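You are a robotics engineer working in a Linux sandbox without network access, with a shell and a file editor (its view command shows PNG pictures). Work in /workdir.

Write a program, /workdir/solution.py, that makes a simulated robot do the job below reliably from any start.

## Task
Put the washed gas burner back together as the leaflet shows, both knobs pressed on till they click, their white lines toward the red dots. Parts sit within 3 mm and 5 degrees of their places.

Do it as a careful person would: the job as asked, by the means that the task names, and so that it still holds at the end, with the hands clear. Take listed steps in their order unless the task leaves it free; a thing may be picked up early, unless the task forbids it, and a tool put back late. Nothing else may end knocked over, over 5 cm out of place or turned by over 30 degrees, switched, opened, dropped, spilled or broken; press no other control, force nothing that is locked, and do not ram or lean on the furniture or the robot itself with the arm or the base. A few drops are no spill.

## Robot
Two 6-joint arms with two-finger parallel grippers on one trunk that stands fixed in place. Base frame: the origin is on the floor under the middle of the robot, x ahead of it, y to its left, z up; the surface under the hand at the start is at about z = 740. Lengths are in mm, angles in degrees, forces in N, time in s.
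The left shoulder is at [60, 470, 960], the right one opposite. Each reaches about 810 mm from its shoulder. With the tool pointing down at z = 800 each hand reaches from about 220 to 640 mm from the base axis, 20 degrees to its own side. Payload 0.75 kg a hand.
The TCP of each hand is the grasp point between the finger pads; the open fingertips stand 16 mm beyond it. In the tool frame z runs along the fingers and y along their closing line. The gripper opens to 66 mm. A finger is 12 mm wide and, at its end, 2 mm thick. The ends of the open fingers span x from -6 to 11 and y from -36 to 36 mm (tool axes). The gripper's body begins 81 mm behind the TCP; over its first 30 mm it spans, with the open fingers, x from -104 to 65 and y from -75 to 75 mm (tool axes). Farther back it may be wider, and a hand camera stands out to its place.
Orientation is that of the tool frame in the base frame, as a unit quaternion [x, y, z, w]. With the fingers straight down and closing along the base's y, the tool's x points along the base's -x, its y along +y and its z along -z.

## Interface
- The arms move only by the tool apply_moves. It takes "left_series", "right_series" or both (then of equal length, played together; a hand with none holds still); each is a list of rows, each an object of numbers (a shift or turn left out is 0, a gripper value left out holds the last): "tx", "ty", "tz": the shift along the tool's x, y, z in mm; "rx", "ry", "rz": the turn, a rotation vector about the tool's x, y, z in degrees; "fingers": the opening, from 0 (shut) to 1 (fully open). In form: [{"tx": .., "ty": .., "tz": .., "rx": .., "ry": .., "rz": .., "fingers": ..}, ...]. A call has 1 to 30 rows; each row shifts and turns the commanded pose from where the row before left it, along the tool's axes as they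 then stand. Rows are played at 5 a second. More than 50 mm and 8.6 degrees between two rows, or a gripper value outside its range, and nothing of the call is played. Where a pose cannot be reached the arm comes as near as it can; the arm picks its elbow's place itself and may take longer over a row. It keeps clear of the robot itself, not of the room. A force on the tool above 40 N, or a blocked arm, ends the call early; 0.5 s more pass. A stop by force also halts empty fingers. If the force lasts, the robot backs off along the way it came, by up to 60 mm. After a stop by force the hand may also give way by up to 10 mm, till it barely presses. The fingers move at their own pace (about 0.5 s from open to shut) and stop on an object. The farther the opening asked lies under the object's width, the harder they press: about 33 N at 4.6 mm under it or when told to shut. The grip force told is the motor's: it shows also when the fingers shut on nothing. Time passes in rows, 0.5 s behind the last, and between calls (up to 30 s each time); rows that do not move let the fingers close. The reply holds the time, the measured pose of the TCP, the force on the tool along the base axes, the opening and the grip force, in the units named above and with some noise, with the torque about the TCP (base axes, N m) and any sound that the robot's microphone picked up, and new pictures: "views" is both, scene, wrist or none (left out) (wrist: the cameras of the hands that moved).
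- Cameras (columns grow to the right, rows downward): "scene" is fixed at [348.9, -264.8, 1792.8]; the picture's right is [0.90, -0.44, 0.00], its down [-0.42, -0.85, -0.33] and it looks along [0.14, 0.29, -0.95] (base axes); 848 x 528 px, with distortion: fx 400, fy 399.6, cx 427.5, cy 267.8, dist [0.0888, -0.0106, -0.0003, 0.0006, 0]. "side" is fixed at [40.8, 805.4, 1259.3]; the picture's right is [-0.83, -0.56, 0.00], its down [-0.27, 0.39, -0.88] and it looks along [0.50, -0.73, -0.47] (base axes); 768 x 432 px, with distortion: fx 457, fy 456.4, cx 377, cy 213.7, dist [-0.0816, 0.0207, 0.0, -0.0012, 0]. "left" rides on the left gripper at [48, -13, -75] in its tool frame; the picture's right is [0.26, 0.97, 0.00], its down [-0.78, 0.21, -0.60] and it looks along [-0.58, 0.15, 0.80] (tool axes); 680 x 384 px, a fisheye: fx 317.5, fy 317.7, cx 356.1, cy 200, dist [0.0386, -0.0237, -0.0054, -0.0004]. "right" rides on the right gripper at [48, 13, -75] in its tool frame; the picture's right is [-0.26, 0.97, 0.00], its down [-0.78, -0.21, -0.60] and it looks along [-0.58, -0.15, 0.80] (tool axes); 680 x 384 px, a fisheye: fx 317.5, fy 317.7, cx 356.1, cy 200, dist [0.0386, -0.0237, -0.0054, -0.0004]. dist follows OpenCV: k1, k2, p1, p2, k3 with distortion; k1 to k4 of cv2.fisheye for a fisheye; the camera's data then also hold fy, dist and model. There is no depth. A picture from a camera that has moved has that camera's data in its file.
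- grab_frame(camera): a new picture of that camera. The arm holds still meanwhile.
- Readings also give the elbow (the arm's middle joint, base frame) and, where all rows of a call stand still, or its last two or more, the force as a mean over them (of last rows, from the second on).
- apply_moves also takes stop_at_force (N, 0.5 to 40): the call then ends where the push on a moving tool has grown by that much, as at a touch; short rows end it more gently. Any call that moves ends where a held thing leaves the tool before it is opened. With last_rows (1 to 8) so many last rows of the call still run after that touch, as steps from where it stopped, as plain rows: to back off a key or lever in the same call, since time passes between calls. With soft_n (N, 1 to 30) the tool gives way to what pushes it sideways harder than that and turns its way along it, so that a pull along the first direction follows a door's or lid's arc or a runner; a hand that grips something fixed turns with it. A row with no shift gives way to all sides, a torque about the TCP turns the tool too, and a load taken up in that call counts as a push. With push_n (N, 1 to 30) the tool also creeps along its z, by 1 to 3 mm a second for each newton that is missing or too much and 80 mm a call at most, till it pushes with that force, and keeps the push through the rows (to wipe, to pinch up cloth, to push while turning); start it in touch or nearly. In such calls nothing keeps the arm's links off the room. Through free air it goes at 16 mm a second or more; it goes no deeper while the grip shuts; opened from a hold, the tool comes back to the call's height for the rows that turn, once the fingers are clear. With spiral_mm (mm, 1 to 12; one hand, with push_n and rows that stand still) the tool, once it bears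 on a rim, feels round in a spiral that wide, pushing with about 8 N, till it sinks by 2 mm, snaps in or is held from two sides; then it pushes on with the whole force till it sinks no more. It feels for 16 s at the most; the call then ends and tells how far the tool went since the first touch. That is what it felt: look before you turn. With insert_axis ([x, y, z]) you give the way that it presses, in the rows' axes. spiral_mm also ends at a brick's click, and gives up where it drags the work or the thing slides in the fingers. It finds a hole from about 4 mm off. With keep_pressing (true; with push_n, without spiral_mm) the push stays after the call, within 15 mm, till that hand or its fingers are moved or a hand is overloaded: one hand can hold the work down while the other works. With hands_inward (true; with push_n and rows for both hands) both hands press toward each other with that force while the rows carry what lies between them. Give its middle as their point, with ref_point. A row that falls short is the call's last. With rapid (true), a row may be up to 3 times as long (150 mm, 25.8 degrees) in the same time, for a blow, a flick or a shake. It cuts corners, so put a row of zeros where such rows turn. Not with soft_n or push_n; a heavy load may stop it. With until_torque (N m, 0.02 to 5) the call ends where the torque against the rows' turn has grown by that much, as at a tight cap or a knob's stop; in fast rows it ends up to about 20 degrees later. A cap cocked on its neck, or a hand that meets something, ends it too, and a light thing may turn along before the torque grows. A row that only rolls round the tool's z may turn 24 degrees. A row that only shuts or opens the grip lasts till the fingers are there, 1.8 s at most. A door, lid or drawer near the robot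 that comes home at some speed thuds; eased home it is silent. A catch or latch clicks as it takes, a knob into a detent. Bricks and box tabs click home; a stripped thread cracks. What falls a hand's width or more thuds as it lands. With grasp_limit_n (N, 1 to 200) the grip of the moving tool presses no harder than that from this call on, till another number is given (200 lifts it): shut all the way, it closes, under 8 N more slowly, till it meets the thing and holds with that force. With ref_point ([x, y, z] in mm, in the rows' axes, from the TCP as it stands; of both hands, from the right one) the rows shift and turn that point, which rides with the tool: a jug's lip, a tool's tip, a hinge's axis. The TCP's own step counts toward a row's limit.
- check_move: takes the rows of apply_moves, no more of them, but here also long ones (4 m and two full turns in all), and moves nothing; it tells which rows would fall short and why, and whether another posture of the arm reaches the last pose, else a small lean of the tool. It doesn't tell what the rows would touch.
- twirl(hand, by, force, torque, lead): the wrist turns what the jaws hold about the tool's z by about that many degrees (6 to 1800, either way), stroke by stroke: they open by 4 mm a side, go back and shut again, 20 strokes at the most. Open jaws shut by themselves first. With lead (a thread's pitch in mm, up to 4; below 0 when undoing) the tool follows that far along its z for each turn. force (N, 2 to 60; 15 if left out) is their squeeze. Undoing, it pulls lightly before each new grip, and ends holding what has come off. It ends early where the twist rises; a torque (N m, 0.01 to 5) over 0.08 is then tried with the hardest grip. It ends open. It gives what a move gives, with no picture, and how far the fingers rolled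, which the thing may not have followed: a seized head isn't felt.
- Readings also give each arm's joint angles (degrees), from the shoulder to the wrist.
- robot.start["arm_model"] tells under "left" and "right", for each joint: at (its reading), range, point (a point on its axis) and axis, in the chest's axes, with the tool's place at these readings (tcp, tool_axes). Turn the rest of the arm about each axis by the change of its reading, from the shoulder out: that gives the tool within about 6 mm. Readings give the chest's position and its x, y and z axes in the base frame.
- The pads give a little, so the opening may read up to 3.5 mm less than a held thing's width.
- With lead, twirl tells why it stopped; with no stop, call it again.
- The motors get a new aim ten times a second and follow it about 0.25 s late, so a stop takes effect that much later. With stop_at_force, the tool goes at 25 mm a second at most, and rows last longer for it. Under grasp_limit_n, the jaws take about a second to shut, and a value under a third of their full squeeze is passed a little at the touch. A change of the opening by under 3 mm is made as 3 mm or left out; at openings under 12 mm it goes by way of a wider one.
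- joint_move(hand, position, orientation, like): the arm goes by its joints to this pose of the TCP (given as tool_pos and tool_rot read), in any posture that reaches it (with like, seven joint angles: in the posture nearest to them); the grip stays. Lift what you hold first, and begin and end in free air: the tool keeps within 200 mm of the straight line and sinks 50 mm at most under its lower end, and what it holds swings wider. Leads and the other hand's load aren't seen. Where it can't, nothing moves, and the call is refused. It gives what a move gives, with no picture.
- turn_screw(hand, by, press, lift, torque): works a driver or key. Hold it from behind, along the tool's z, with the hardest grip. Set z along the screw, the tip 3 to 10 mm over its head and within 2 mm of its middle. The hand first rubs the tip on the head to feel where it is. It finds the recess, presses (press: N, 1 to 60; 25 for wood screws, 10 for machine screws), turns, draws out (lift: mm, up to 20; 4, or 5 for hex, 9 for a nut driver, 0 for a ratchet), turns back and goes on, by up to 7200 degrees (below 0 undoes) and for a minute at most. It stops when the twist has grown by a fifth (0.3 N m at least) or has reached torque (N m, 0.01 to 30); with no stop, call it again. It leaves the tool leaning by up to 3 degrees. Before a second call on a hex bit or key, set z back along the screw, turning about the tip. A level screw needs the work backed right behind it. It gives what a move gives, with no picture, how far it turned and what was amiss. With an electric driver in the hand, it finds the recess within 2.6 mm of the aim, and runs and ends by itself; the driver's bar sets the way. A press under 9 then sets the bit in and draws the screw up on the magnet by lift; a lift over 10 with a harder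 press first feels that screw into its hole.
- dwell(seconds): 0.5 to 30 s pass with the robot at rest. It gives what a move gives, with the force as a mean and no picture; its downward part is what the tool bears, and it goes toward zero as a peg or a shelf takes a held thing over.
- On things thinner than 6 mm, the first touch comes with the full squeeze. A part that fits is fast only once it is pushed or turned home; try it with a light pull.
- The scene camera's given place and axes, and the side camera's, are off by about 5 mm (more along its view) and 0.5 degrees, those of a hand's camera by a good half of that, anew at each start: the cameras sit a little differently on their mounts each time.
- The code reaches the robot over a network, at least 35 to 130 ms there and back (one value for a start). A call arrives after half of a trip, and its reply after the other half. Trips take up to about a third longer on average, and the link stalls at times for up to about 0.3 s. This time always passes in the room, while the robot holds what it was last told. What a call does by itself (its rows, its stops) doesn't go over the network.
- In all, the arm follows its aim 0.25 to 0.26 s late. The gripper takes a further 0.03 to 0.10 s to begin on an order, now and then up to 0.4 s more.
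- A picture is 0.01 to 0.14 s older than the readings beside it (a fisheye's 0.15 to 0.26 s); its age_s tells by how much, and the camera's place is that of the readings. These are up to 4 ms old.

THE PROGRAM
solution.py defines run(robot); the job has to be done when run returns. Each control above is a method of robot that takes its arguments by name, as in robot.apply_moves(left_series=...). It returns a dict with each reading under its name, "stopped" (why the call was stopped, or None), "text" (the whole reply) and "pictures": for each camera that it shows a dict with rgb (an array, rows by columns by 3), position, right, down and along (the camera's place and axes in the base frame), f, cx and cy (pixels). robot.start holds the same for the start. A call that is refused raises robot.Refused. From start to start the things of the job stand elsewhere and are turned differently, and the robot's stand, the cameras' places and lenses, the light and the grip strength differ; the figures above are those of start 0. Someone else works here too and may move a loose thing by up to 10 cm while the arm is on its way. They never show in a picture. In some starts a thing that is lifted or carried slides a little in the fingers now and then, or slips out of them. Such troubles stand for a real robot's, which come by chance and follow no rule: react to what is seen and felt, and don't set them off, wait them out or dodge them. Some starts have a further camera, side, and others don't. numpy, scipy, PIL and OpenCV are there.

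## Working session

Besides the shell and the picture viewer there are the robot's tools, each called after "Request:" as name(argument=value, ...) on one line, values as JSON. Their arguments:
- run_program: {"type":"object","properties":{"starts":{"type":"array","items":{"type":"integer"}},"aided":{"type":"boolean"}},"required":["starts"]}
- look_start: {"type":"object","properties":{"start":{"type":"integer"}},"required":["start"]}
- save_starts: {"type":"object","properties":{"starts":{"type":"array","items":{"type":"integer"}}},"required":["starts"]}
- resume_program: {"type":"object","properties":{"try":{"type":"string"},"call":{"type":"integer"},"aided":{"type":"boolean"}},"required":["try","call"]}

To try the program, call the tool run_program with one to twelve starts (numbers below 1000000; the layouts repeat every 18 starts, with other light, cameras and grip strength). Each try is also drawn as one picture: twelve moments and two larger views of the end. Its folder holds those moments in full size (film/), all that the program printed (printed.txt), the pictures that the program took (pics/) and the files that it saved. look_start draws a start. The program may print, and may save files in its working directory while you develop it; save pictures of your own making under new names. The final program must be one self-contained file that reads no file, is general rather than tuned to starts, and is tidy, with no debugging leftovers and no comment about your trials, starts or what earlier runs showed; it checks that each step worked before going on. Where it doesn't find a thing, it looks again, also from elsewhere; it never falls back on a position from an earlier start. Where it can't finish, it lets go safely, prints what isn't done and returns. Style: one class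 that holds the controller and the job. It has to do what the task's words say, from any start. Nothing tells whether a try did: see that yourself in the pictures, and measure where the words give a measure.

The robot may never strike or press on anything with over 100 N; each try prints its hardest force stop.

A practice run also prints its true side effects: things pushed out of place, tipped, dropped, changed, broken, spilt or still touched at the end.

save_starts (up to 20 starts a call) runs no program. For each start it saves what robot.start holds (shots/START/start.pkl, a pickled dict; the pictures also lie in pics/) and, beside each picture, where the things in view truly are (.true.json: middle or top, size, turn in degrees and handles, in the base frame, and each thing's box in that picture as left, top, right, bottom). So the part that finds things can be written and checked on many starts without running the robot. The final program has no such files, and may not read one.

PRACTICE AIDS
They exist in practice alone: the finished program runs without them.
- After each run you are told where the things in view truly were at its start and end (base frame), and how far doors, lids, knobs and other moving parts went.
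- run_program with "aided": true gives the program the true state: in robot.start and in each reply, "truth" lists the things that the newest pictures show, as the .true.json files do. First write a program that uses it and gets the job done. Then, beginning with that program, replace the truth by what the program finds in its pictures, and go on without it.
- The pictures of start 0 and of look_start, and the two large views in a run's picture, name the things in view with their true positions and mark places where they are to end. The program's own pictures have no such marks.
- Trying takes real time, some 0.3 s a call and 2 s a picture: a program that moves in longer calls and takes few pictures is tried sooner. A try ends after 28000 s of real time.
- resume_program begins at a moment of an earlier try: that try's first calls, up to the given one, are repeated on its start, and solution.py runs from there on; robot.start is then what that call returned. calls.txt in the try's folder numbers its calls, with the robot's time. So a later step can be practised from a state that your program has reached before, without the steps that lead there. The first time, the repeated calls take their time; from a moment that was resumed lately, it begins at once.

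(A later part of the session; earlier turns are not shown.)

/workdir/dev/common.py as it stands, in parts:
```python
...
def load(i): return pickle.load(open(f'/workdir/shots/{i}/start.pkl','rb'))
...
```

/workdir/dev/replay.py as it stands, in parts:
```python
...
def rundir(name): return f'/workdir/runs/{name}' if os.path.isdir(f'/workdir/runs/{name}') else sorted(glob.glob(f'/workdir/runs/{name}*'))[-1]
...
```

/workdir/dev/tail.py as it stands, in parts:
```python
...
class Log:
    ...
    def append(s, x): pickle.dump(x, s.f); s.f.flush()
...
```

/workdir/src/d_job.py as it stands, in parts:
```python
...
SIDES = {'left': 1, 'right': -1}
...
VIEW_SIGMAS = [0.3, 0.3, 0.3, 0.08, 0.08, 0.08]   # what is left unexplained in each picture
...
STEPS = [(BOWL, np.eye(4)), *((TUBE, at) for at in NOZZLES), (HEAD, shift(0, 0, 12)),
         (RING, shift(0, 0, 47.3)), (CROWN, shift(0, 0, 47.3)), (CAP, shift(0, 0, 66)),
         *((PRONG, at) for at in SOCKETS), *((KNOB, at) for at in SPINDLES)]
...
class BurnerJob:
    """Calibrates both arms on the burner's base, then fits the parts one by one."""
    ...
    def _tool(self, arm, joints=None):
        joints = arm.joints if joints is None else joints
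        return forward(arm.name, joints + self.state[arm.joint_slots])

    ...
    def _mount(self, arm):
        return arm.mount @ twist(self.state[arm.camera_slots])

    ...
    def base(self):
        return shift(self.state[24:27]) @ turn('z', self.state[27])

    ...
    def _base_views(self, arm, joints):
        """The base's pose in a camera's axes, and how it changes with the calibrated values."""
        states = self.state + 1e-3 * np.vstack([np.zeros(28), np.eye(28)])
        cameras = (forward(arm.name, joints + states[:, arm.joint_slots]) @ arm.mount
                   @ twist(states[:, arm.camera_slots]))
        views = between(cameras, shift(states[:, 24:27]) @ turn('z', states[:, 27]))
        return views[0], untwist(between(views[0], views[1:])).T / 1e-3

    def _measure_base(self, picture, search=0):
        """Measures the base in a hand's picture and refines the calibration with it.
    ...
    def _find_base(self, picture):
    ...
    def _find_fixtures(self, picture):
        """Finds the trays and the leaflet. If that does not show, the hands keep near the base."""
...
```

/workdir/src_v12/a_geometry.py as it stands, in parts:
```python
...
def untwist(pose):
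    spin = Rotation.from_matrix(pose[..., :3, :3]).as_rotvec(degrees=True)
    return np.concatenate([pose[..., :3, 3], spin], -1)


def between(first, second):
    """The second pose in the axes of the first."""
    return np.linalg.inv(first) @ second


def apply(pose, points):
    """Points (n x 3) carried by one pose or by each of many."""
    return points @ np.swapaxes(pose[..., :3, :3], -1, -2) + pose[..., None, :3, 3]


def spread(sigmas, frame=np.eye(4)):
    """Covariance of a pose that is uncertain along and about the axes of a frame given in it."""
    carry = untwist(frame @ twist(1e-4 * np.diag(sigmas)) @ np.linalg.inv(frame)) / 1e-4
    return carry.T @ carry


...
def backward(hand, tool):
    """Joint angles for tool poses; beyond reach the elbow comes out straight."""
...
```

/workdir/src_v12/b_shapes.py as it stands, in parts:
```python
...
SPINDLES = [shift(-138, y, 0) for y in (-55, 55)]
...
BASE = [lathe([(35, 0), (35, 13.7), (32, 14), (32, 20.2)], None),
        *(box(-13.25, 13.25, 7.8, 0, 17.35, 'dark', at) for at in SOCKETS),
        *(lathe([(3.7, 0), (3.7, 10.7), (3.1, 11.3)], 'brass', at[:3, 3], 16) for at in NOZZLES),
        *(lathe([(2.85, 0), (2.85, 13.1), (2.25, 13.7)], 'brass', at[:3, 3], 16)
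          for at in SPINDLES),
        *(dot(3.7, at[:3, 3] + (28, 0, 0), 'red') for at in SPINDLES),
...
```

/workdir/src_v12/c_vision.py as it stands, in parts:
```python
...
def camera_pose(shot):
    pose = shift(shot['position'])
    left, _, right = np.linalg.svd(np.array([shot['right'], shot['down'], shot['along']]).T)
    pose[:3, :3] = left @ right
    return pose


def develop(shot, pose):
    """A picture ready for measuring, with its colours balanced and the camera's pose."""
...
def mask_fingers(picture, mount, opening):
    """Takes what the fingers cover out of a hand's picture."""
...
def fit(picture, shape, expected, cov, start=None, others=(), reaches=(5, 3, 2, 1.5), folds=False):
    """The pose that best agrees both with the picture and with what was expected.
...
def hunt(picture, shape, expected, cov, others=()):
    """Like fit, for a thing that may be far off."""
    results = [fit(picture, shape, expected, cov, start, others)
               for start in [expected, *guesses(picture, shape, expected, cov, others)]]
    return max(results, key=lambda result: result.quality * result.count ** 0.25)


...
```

View /workdir/v/f.png

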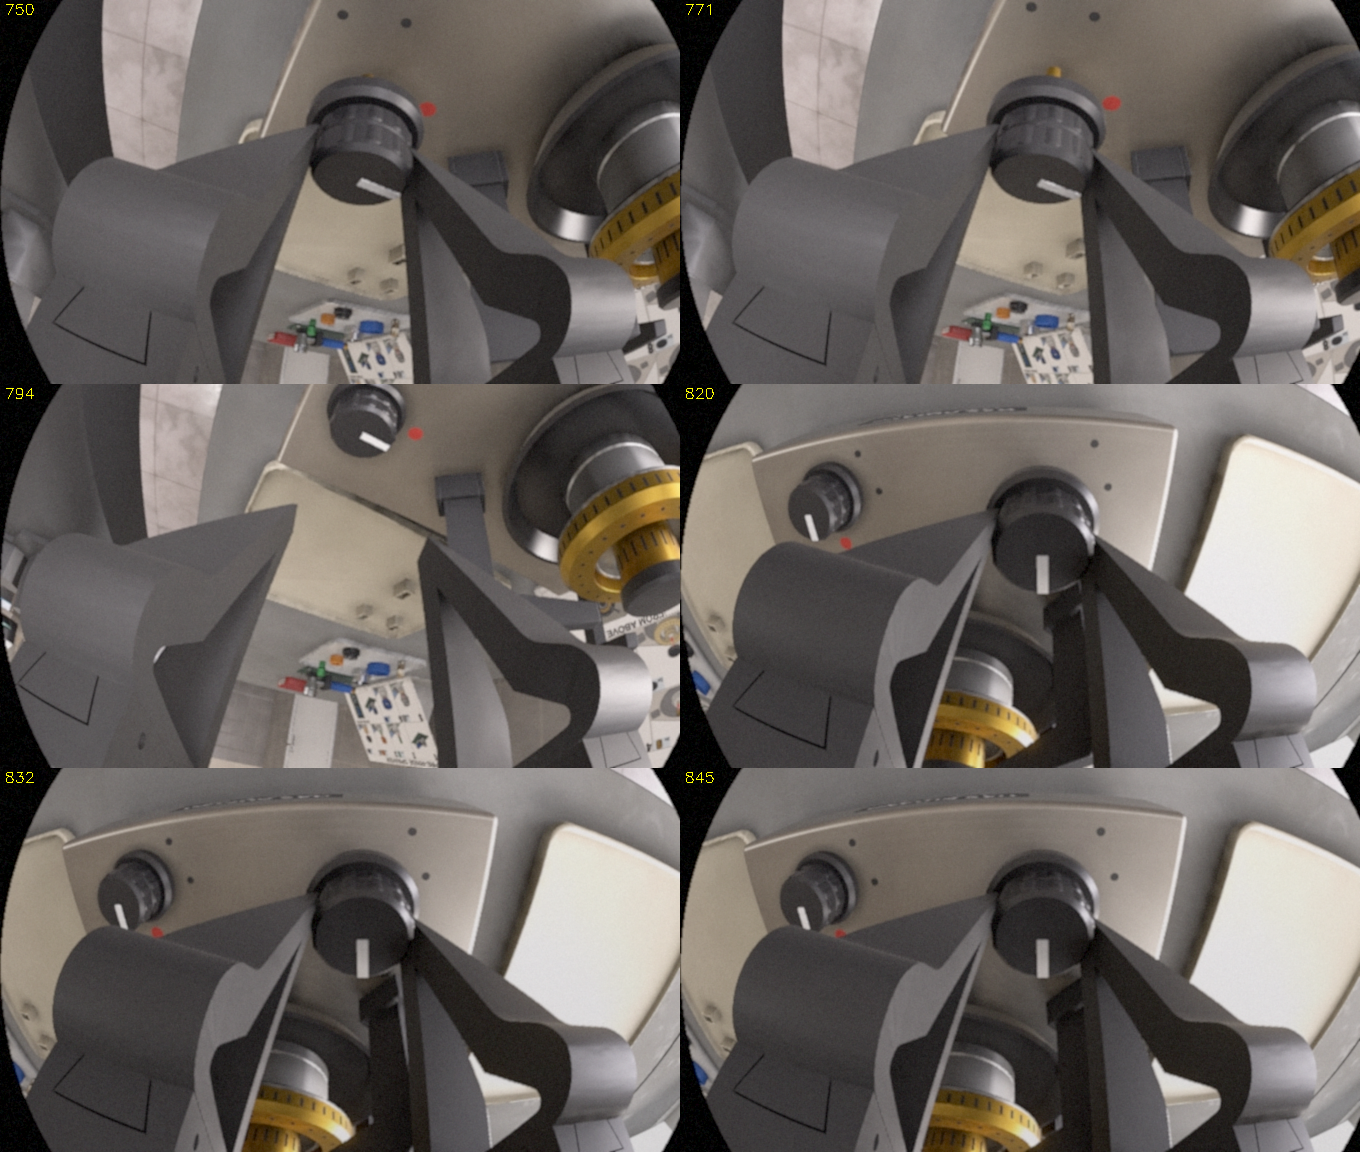

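```bash
cd /workdir/dev; cat replay.py; cat resume.py; cat lib.py | head -60
```

```text
from lib import *
import lib
def rlog(name):
    L=runlog(name)
    return L
def thawpics(r):
    r=dict(r); r['pictures']={c:{k:(cv2.imdecode(v,cv2.IMREAD_UNCHANGED) if k=='rgb' and v.ndim<3 else v) for k,v in p.items()} for c,p in (r.get('pictures') or {}).items()}
    return r
class Done(Exception): pass
class Mock:
    class Refused(Exception): pass
    def __init__(s,L,n=0,stop=None):
        s.L=L; s.n=n; s.start=thawpics(L[0][2]); s.stop=stop or len(L)-1; s.sent=[]
    def __getattr__(s,name):
        def call(**kw):
            if s.n>=s.stop: raise Done('end of log')
            s.n+=1; n,k,r=s.L[s.n]
            if n!=name: raise Done(f'diverged at {s.n}: {name} vs {n}')
            if 'refused' in r: raise s.Refused(r['refused'])
            return thawpics(r)
        return call
KINDS = dict(BOWL=BOWL, TUBE=TUBE, HEAD=HEAD, RING=RING, CROWN=CROWN, CAP=CAP, PRONG=PRONG, KNOB=KNOB)
def thaw(b):
    import io
    class U(pickle.Unpickler):
        def persistent_load(s, n): return KINDS[n]
    return U(io.BytesIO(b)).load()
def rundir(name): return f'/workdir/runs/{name}' if os.path.isdir(f'/workdir/runs/{name}') else sorted(glob.glob(f'/workdir/runs/{name}*'))[-1]
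def job(name,check=None,stop=None,verbose=True):
    L=runlog(name); M=Mock(L,stop=stop)
    lib.say=(lambda *a: print(M.n,*[('%.2f'%x if isinstance(x,float) else x) for x in a])) if verbose else (lambda *a:None)
    lib.checkpoint=lambda *a:None
    if check is None: return BurnerJob(M),M
    n,b=pickle.load(open(rundir(name)+'/check.pkl','rb'))[check]
    J=BurnerJob.__new__(BurnerJob); J.__dict__.update(thaw(b)); J.robot=M; M.n=n
    return J,M
def commands(L):
    """True commanded joints after each call, from the rows."""
    cmd={h:None for h in SHOULDERS}; out=[]
    rd=lambda r,h: np.array(r[h+'_joint angles'])[[0,1,3,4,5,6]]*JOINT_SIGNS[h]
    for h in cmd: cmd[h]=forward(h,rd(L[0][2],h))
    for i,(n,k,r) in enumerate(L):
        if 'refused' in r: continue
        if n=='joint_move':
            T=shift(k['position']); T[:3,:3]=Rotation.from_quat(k['orientation']).as_matrix(); cmd[k['hand']]=T
            out.append((i,k['hand'],backward(k['hand'],T)[None],rd(r,k['hand']),r))
        if n=='apply_moves':
            for h in cmd:
                if h+'_series' in k:
                    Q=[backward(h,cmd[h])]
                    for row in k[h+'_series']:
                        cmd[h]=cmd[h]@twist([row.get(a,0) for a in ROW]); Q.append(backward(h,cmd[h]))
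                    out.append((i,h,np.array(Q),rd(r,h),r))
    return out
FITS=[]
_fit=lib.fit
def spy(M):
    def f(picture,shape,expected,cov,start=None,others=(),reaches=(5,3,2,1.5),**k):
        r=_fit(picture,shape,expected,cov,start,others,reaches,**k); FITS.append((M.n,picture,shape,expected,r)); return r
    lib.fit=f
def sheet(calls,z=1,crop=None,cols=2,name='f',gamma=0.7,expected=True):
    ims=[]
    for n in calls:
        F=[f for f in FITS if f[0]==n]
        if not F: continue
        im=show(F[0][1],[f[4] for f in F],z,gamma)
        if expected:
            for f in F: overlay(im,f[1],f[2],f[3],z,(255,255,0))
        if crop: im=im[crop[1]*z:crop[3]*z,crop[0]*z:crop[2]*z].copy()
        cv2.putText(im,str(n),(4,14),0,0.5,(255,255,255),1); ims.append(im)
    save(name,tile(ims,cols))
def resumed(name,stop=None,verbose=True):
    """Job as it stood at the start of a resumed try."""
    import re,base64,zlib
    src=open(rundir(name)+'/solution.py').read(); L=runlog(name)
    m=re.search(r"b64decode\(b'([^']*)'",src)
    if not m:
        J,M=job(name,stop=stop,verbose=verbose); spy(M); return J,M
    n=int(re.search(r'robot.n = (\d+)',src).group(1)); L=[L[0]]*n+L
    M=Mock(L,n,stop)
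    lib.say=(lambda *a: print(M.n,*[('%.2f'%x if isinstance(x,float) else x) for x in a])) if verbose else (lambda *a:None)
    lib.checkpoint=lambda *a:None
    J=BurnerJob.__new__(BurnerJob); J.__dict__.update(thaw(zlib.decompress(base64.b64decode(m.group(1))))); J.robot=M; spy(M)
    return J,M
def play(f,*a):
    try: f(*a)
    except (Done,Setback) as e: print('ended:',repr(e))
def replay_body(run,stop=None):
    import re
    J,M=resumed(run,stop)
    src=open(rundir(run)+'/solution.py').read()
    body=src[src.index('job.robot = robot; robot.n'):].split('\n',1)[1]
    import textwrap
    g=dict(vars(lib)); g.update(job=J,robot=M,say=lib.say,checkpoint=lambda *a:None)
    play(exec,textwrap.dedent(body),g)
    return J,M
def fromcheck(run,check,stop,verbose=False):
    J,M=job(run,check,stop=stop,verbose=verbose); spy(M)
    play(J._assemble)
    return J,M
HELD=[]
def spy_held():
    orig=BurnerJob._measure_held
    def f(self,arm,picture):
        before=self._tool(arm)@arm.held.grip
        orig(self,arm,picture); HELD.append((self.robot.n,picture,arm.held.kind,before,arm.held.pose.copy(),self._tool(arm),self.base,arm.held.grasp,self._screens(arm.held)))
    BurnerJob._measure_held=f
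def heldsheet(calls,z=2,crop=(200,0,540,330),cols=2):
    ims=[]
    for n in calls:
        h=[h for h in HELD if h[0]==n][0]
        im=show(h[1],[],z); overlay(im,h[1],h[2].shape,h[3],z,(255,255,0)); overlay(im,h[1],h[2].shape,h[4],z,(0,255,0)); overlay(im,h[1],BASE,h[6],z,(255,0,0))
        if crop: im=im[crop[1]*z:crop[3]*z,crop[0]*z:crop[2]*z].copy()
        cv2.putText(im,str(n),(4,14),0,0.5,(255,255,255),1); ims.append(im)
    save('f',tile(ims,cols))
def with_drops(run):
    """Makes _pick repeat the harness's deliberate drops of that run."""
    import re
    marks={int(l.split()[0]) for l in open(rundir(run)+'/notes.txt') if 'TESTDROP' in l}
    orig=getattr(BurnerJob,'_pick0',BurnerJob._pick); BurnerJob._pick0=orig
    def f(self,part,move):
        orig(self,part,move); arm=move.arm
        if arm.held and self.robot.n+1 in marks:
            self._play(arm,[],None,1); arm.command=arm.joints+lags(arm.name,arm.joints)[0]
            arm.held,part.dropped,part.known=None,True,False
            self._play(arm,[],part.hold.width+16,rest=3); part.pose=self._grounded(part.kind,part.pose)
            raise Setback('test drop')
    BurnerJob._pick=f
_fromcheck=fromcheck
def fromcheck(run,check,stop,verbose=False):
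    with_drops(run); return _fromcheck(run,check,stop,verbose)
import sys,pickle,glob,base64,zlib,subprocess
run,name=sys.argv[1],sys.argv[2]
d=sorted(glob.glob(f'/workdir/runs/{run}*'))[-1]
C=pickle.load(open(d+'/check.pkl','rb')); key=int(name) if name.isdigit() else name
n,b=C[key]
body=sys.argv[3] if len(sys.argv)>3 else f'job._assemble(); job._clear_away()'
if body.endswith('.py'): body=open(body).read().replace('\n','\n    ')
code=f'''
def main(robot):
    import base64, zlib
    job = BurnerJob.__new__(BurnerJob)
    job.__dict__.update(thaw(zlib.decompress(base64.b64decode({base64.b64encode(zlib.compress(b))!r}))))
    job.robot = robot; robot.n = {n}
    {body}
'''
open('/tmp/res.py','w').write(code)
subprocess.run(['python','/workdir/dev/build.py','dev','/tmp/res.py'])
print('resume try',d.split('/')[-1],'call',n)
import sys,pickle,glob,time,json,os
import numpy as np,cv2
from PIL import Image
np.set_printoptions(precision=2,suppress=True,linewidth=190)
say=lambda *a: None
exec(''.join(open(f).read() for f in sorted(glob.glob('/workdir/'+os.environ.get('SRC','src')+'/[a-d]_*.py'))))
from common import load,truth,save,tile,runlog,pics
def reading(L,i):
    while 'left_tool_pos' not in L[i][2]: i-=1
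    return L[i][2]
def toolpose(r,h):
    T=shift(r[h+'_tool_pos']); T[:3,:3]=Rotation.from_quat(r[h+'_tool_rot']).as_matrix(); return T
def show(pic,fits=(),z=1,gamma=0.7,mask=True):
    im=(255*np.clip(pic.rgb/255.,0,1)**gamma).astype(np.uint8)
    if mask: im[cv2.Canny(pic.free*255,50,100)>0]=(0,128,255)
    im=cv2.resize(im,None,fx=z,fy=z,interpolation=cv2.INTER_CUBIC)
    for f in fits:
        if f.count:
            for u,g in zip(f.uv,f.good):
                x,y=np.round((u+0.5)*z-0.5).astype(int); cv2.circle(im,(int(x),int(y)),0 if z<3 else 1,(0,255,0) if g else (255,0,255),-1)
    return im
def overlay(im,pic,shape,pose,z=1,col=(0,255,0)):
    S=outline(pic,shape,pose,2); uv=project(pic,apply(between(pic.pose,pose),S.points))
    for u in uv:
        x,y=np.round((u+0.5)*z-0.5).astype(int); cv2.circle(im,(int(x),int(y)),0,col,-1)
NAMES={'drip bowl':BOWL,'mixer tube':TUBE,'burner head':HEAD,'flame ring':RING,'burner crown':CROWN,'burner cap':CAP,'pan prong':PRONG,'gas knob':KNOB}
def true_things(TH):
    out=[];B=None
    for t in TH:
        n=t['name']
        if n=='boiling ring': B=shift(*t['centre'][:2],PLATE)@turn('z',t['yaw']+90)@shift(19,0,0)
        elif n in NAMES:
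            k=NAMES[n]; T=shift(*t['centre'][:2],t['foot_top_z'][0])@turn('z',t['yaw']+(90 if k is KNOB else 0))
            if k is PRONG: T=shift(*t['centre'][:2],744)@turn('z',t['yaw'])@shift(23,0,0)
            out.append((k,T))
    return B,out
```

Request:
save_starts(starts=[2007,2000])

```text
shots/2007: start.pkl, pics/000_scene.true.json, pics/000_right.true.json, pics/000_left.true.json, pics/000_side.true.json
shots/2000: start.pkl, pics/000_scene.true.json, pics/000_right.true.json, pics/000_left.true.json, pics/000_side.true.json
```

```bash
cd /workdir/dev; cat > offline.py <<'E'
from replay import *
import lib
class R: pass
def shots(run):
    d=rundir(run); out=[]
    for f in sorted(glob.glob(d+'/pics/*.png'),key=lambda f:int(os.path.basename(f).split('_')[0])):
        n,c=os.path.basename(f)[:-4].split('_'); out.append((int(n),c,f))
    return out
def shot(f):
    s=json.load(open(f[:-4]+'.json')); s['rgb']=cv2.imread(f)[...,::-1].copy(); return s
def picture(J,c,f,opening):
    arm=J.arms[list(SIDES).index(c)]; s=shot(f)
    arm.joints=backward(c,camera_pose(s)@np.linalg.inv(arm.mount)); arm.opening=opening
    p=develop(s,J._tool(arm)@J._mount(arm)); mask_fingers(p,J._mount(arm),opening); p.arm,p.joints=arm,arm.joints
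    return p
def calibrated(run,start):
    r=R(); r.start=load(start); J=BurnerJob(r); S=[s for s in shots(run) if s[0]>0]
    sc=shot([s for s in S if s[1]=='scene'][0][2]); pic=develop(sc,camera_pose(sc))
    J._find_base(pic); J._find_fixtures(pic)
    H=[s for s in S if s[1]!='scene']; good={'left':0,'right':0}
    while min(good.values())<7:
        n,c,f=H.pop(0); good[c]+=J._measure_base(picture(J,c,f,66),70 if good[c]<4 else 0) is not None
    return J,H
E
./x <<'E'
from offline import *
J,H=calibrated('033_start2007',2007); print(J.state, np.sqrt(np.diag(J.cov))[24:])
for n,c,f in H:
    if n<480 or n>900: continue
    p=picture(J,c,f,30)
    view,rates=J._base_views(p.arm,p.joints); noise=spread(VIEW_SIGMAS,np.linalg.inv(view)); cov=rates@J.cov@rates.T+noise
    screens=[(k.shape[:1],J.base@s) for k,s in STEPS[:7]]
    a=fit(p,BASE,J.base,cov,None,screens,(3,2,1.5))
    if a.count<25: continue
    b=hunt(p,BASE,J.base,cov+spread([4,4,.01,.01,.01,1.5]),screens)
    print(n,c,'%.2f %d'%(a.quality,a.count),'| %.2f %d'%(b.quality,b.count),untwist(between(J.base,b.pose))[[0,1,5]], [apply(between(J.base,b.pose),s[None,:3,3])[0,:2]-s[:2,3] for s in SPINDLES])
E
```

```text
[ -0.81   0.1   -0.26   2.11   0.43   0.74  -0.69  -1.15   0.53  -0.17  -0.02   0.01   0.02  -0.2    0.34   0.39  -0.12  -2.31   0.85  -0.54  -1.07   0.02   0.22   0.11 459.75 -54.21 810.05
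   3.01] [0.64 0.53 0.55 0.1 ]
493 right 0.69 118 | 0.69 118 [-0.13  0.03  0.02] [array([-0.11, -0.02]), array([-0.15, -0.02])]
507 right 0.64 130 | 0.64 130 [0.35 0.38 0.04] [array([0.38, 0.29]), array([0.31, 0.29])]
511 right 0.88 116 | 0.89 116 [0.1  0.24 0.06] [array([0.16, 0.09]), array([0.04, 0.09])]
552 right 0.08 72 | 0.11 64 [ 8.85  6.76 -1.3 ] [array([7.64, 9.9 ]), array([10.13,  9.87])]
580 left 0.57 123 | 0.58 123 [ 0.16 -0.87  0.03] [array([ 0.19, -0.95]), array([ 0.13, -0.95])]
606 right 0.88 111 | 0.88 111 [-0.31  0.9   0.04] [array([-0.27,  0.79]), array([-0.36,  0.79])]
609 left 0.70 37 | 0.70 37 [-0.13 -0.38  0.07] [array([-0.06, -0.56]), array([-0.2 , -0.56])]
634 left 0.80 50 | 0.86 50 [ 0.38 -0.9  -0.3 ] [array([ 0.1 , -0.18]), array([ 0.67, -0.19])]
649 left 0.48 137 | 0.53 139 [ 0.5  -0.8  -0.05] [array([ 0.45, -0.67]), array([ 0.56, -0.67])]
654 left 0.64 70 | 0.64 70 [ 0.05 -0.55 -0.12] [array([-0.06, -0.26]), array([ 0.17, -0.26])]
701 right 0.58 108 | 0.58 108 [0.25 0.44 0.11] [array([0.35, 0.18]), array([0.14, 0.18])]
715 right 0.60 134 | 0.60 134 [0.07 0.44 0.  ] [array([0.07, 0.43]), array([0.07, 0.43])]
719 right 0.66 122 | 0.66 122 [ 0.1   0.28 -0.08] [array([0.02, 0.47]), array([0.17, 0.47])]
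727 left 0.70 43 | 0.73 44 [ 1.4  -0.21 -0.12] [array([1.29, 0.08]), array([1.52, 0.08])]
739 left 0.27 51 | 0.35 51 [-0.17 -0.39 -0.22] [array([-0.38,  0.14]), array([0.04, 0.14])]
742 left 0.68 96 | 0.68 96 [-0.55  0.21  0.06] [array([-0.5 ,  0.07]), array([-0.61,  0.07])]
750 left 0.72 108 | 0.70 110 [-0.29  0.4   0.21] [array([-0.08, -0.12]), array([-0.49, -0.12])]
771 left 0.75 110 | 0.74 112 [-0.19 -0.32  0.21] [array([ 0.02, -0.84]), array([-0.4 , -0.84])]
794 left 0.20 89 | 0.65 89 [-2.38  1.93 -1.34] [array([-3.63,  5.18]), array([-1.06,  5.15])]
820 left 0.08 152 | 0.44 154 [-2.13  1.71 -1.26] [array([-3.31,  4.76]), array([-0.89,  4.73])]
832 left 0.11 156 | 0.46 156 [-1.89  1.99 -1.22] [array([-3.03,  4.93]), array([-0.69,  4.91])]
845 left 0.10 152 | 0.48 151 [-1.87  2.13 -1.24] [array([-3.02,  5.12]), array([-0.65,  5.1 ])]
856 left 0.11 149 | 0.47 150 [-1.9   2.05 -1.22] [array([-3.04,  5.  ]), array([-0.7 ,  4.97])]
868 left 0.08 156 | 0.47 156 [-1.88  2.19 -1.21] [array([-3.01,  5.12]), array([-0.68,  5.09])]
878 left 0.09 148 | 0.47 148 [-2.07  2.24 -1.21] [array([-3.2 ,  5.17]), array([-0.88,  5.14])]
888 left 0.10 154 | 0.48 153 [-1.95  2.21 -1.18] [array([-3.05,  5.06]), array([-0.79,  5.04])]
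899 left 0.07 158 | 0.50 157 [-1.75  1.91 -1.18] [array([-2.85,  4.77]), array([-0.59,  4.75])]
```

```bash
cd /workdir; ls; ls src dev; wc -l src/* solution.py; cmp solution.py dev/final_v12.py && echo same
```

```text
dev
pics
runs
shots
solution.py
src
src_v10
src_v11
src_v12
src_v5
src_v6
src_v7
src_v8
src_v9
start0
v
dev:
_x.py
base.pkl
base2.pkl
basepar.pkl
build.py
c
cmd17_0.pkl
cmd17_5.pkl
collect.log
collect.py
common.py
data
drops.py
ends.py
errmodel.py
errmodel2.py
exp_blind.py
exp_prong.py
exp_scout.py
final_v12.py
fitbase.py
fitparts.py
fric.py
h_019_start0.pkl
h_019_start12.pkl
h_019_start13.pkl
h_019_start2.pkl
h_019_start3.pkl
h_019_start5.pkl
h_019_start7.pkl
h_019_start9.pkl
harness.py
harvest.pkl
harvest.py
harvest19.py
held.py
hv.py
hv2.py
ins.py
lib.py
lib_v5.py
lib_v6.py
lib_v7.py
moved.py
n
offline.py
p
pf
puts.py
replay.py
resume.py
s
seated.py
seated2.py
seated3.py
slides.py
stiff.py
t1.py
t2.py
t_base.py
t_cal.py
t_chain.py
t_fall.py
t_fall2.py
t_fr.py
t_fr2.py
t_h.py
t_held.py
t_ik.py
t_ik2.py
t_ik3.py
t_l.py
t_lag.py
t_lag2.py
t_lag3.py
t_plan.py
t_scan.py
t_seek.py
t_surv.py
tail.py
trace.py
var.py
vis.py
x
x1.py
x2.py
x3.py
x4.py
xlib.py

src:
a_geometry.py
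b_shapes.py
c_vision.py
d_job.py
e_run.py
   204 src/a_geometry.py
   251 src/b_shapes.py
   346 src/c_vision.py
  1137 src/d_job.py
     2 src/e_run.py
  1923 solution.py
  3863 total
same
```

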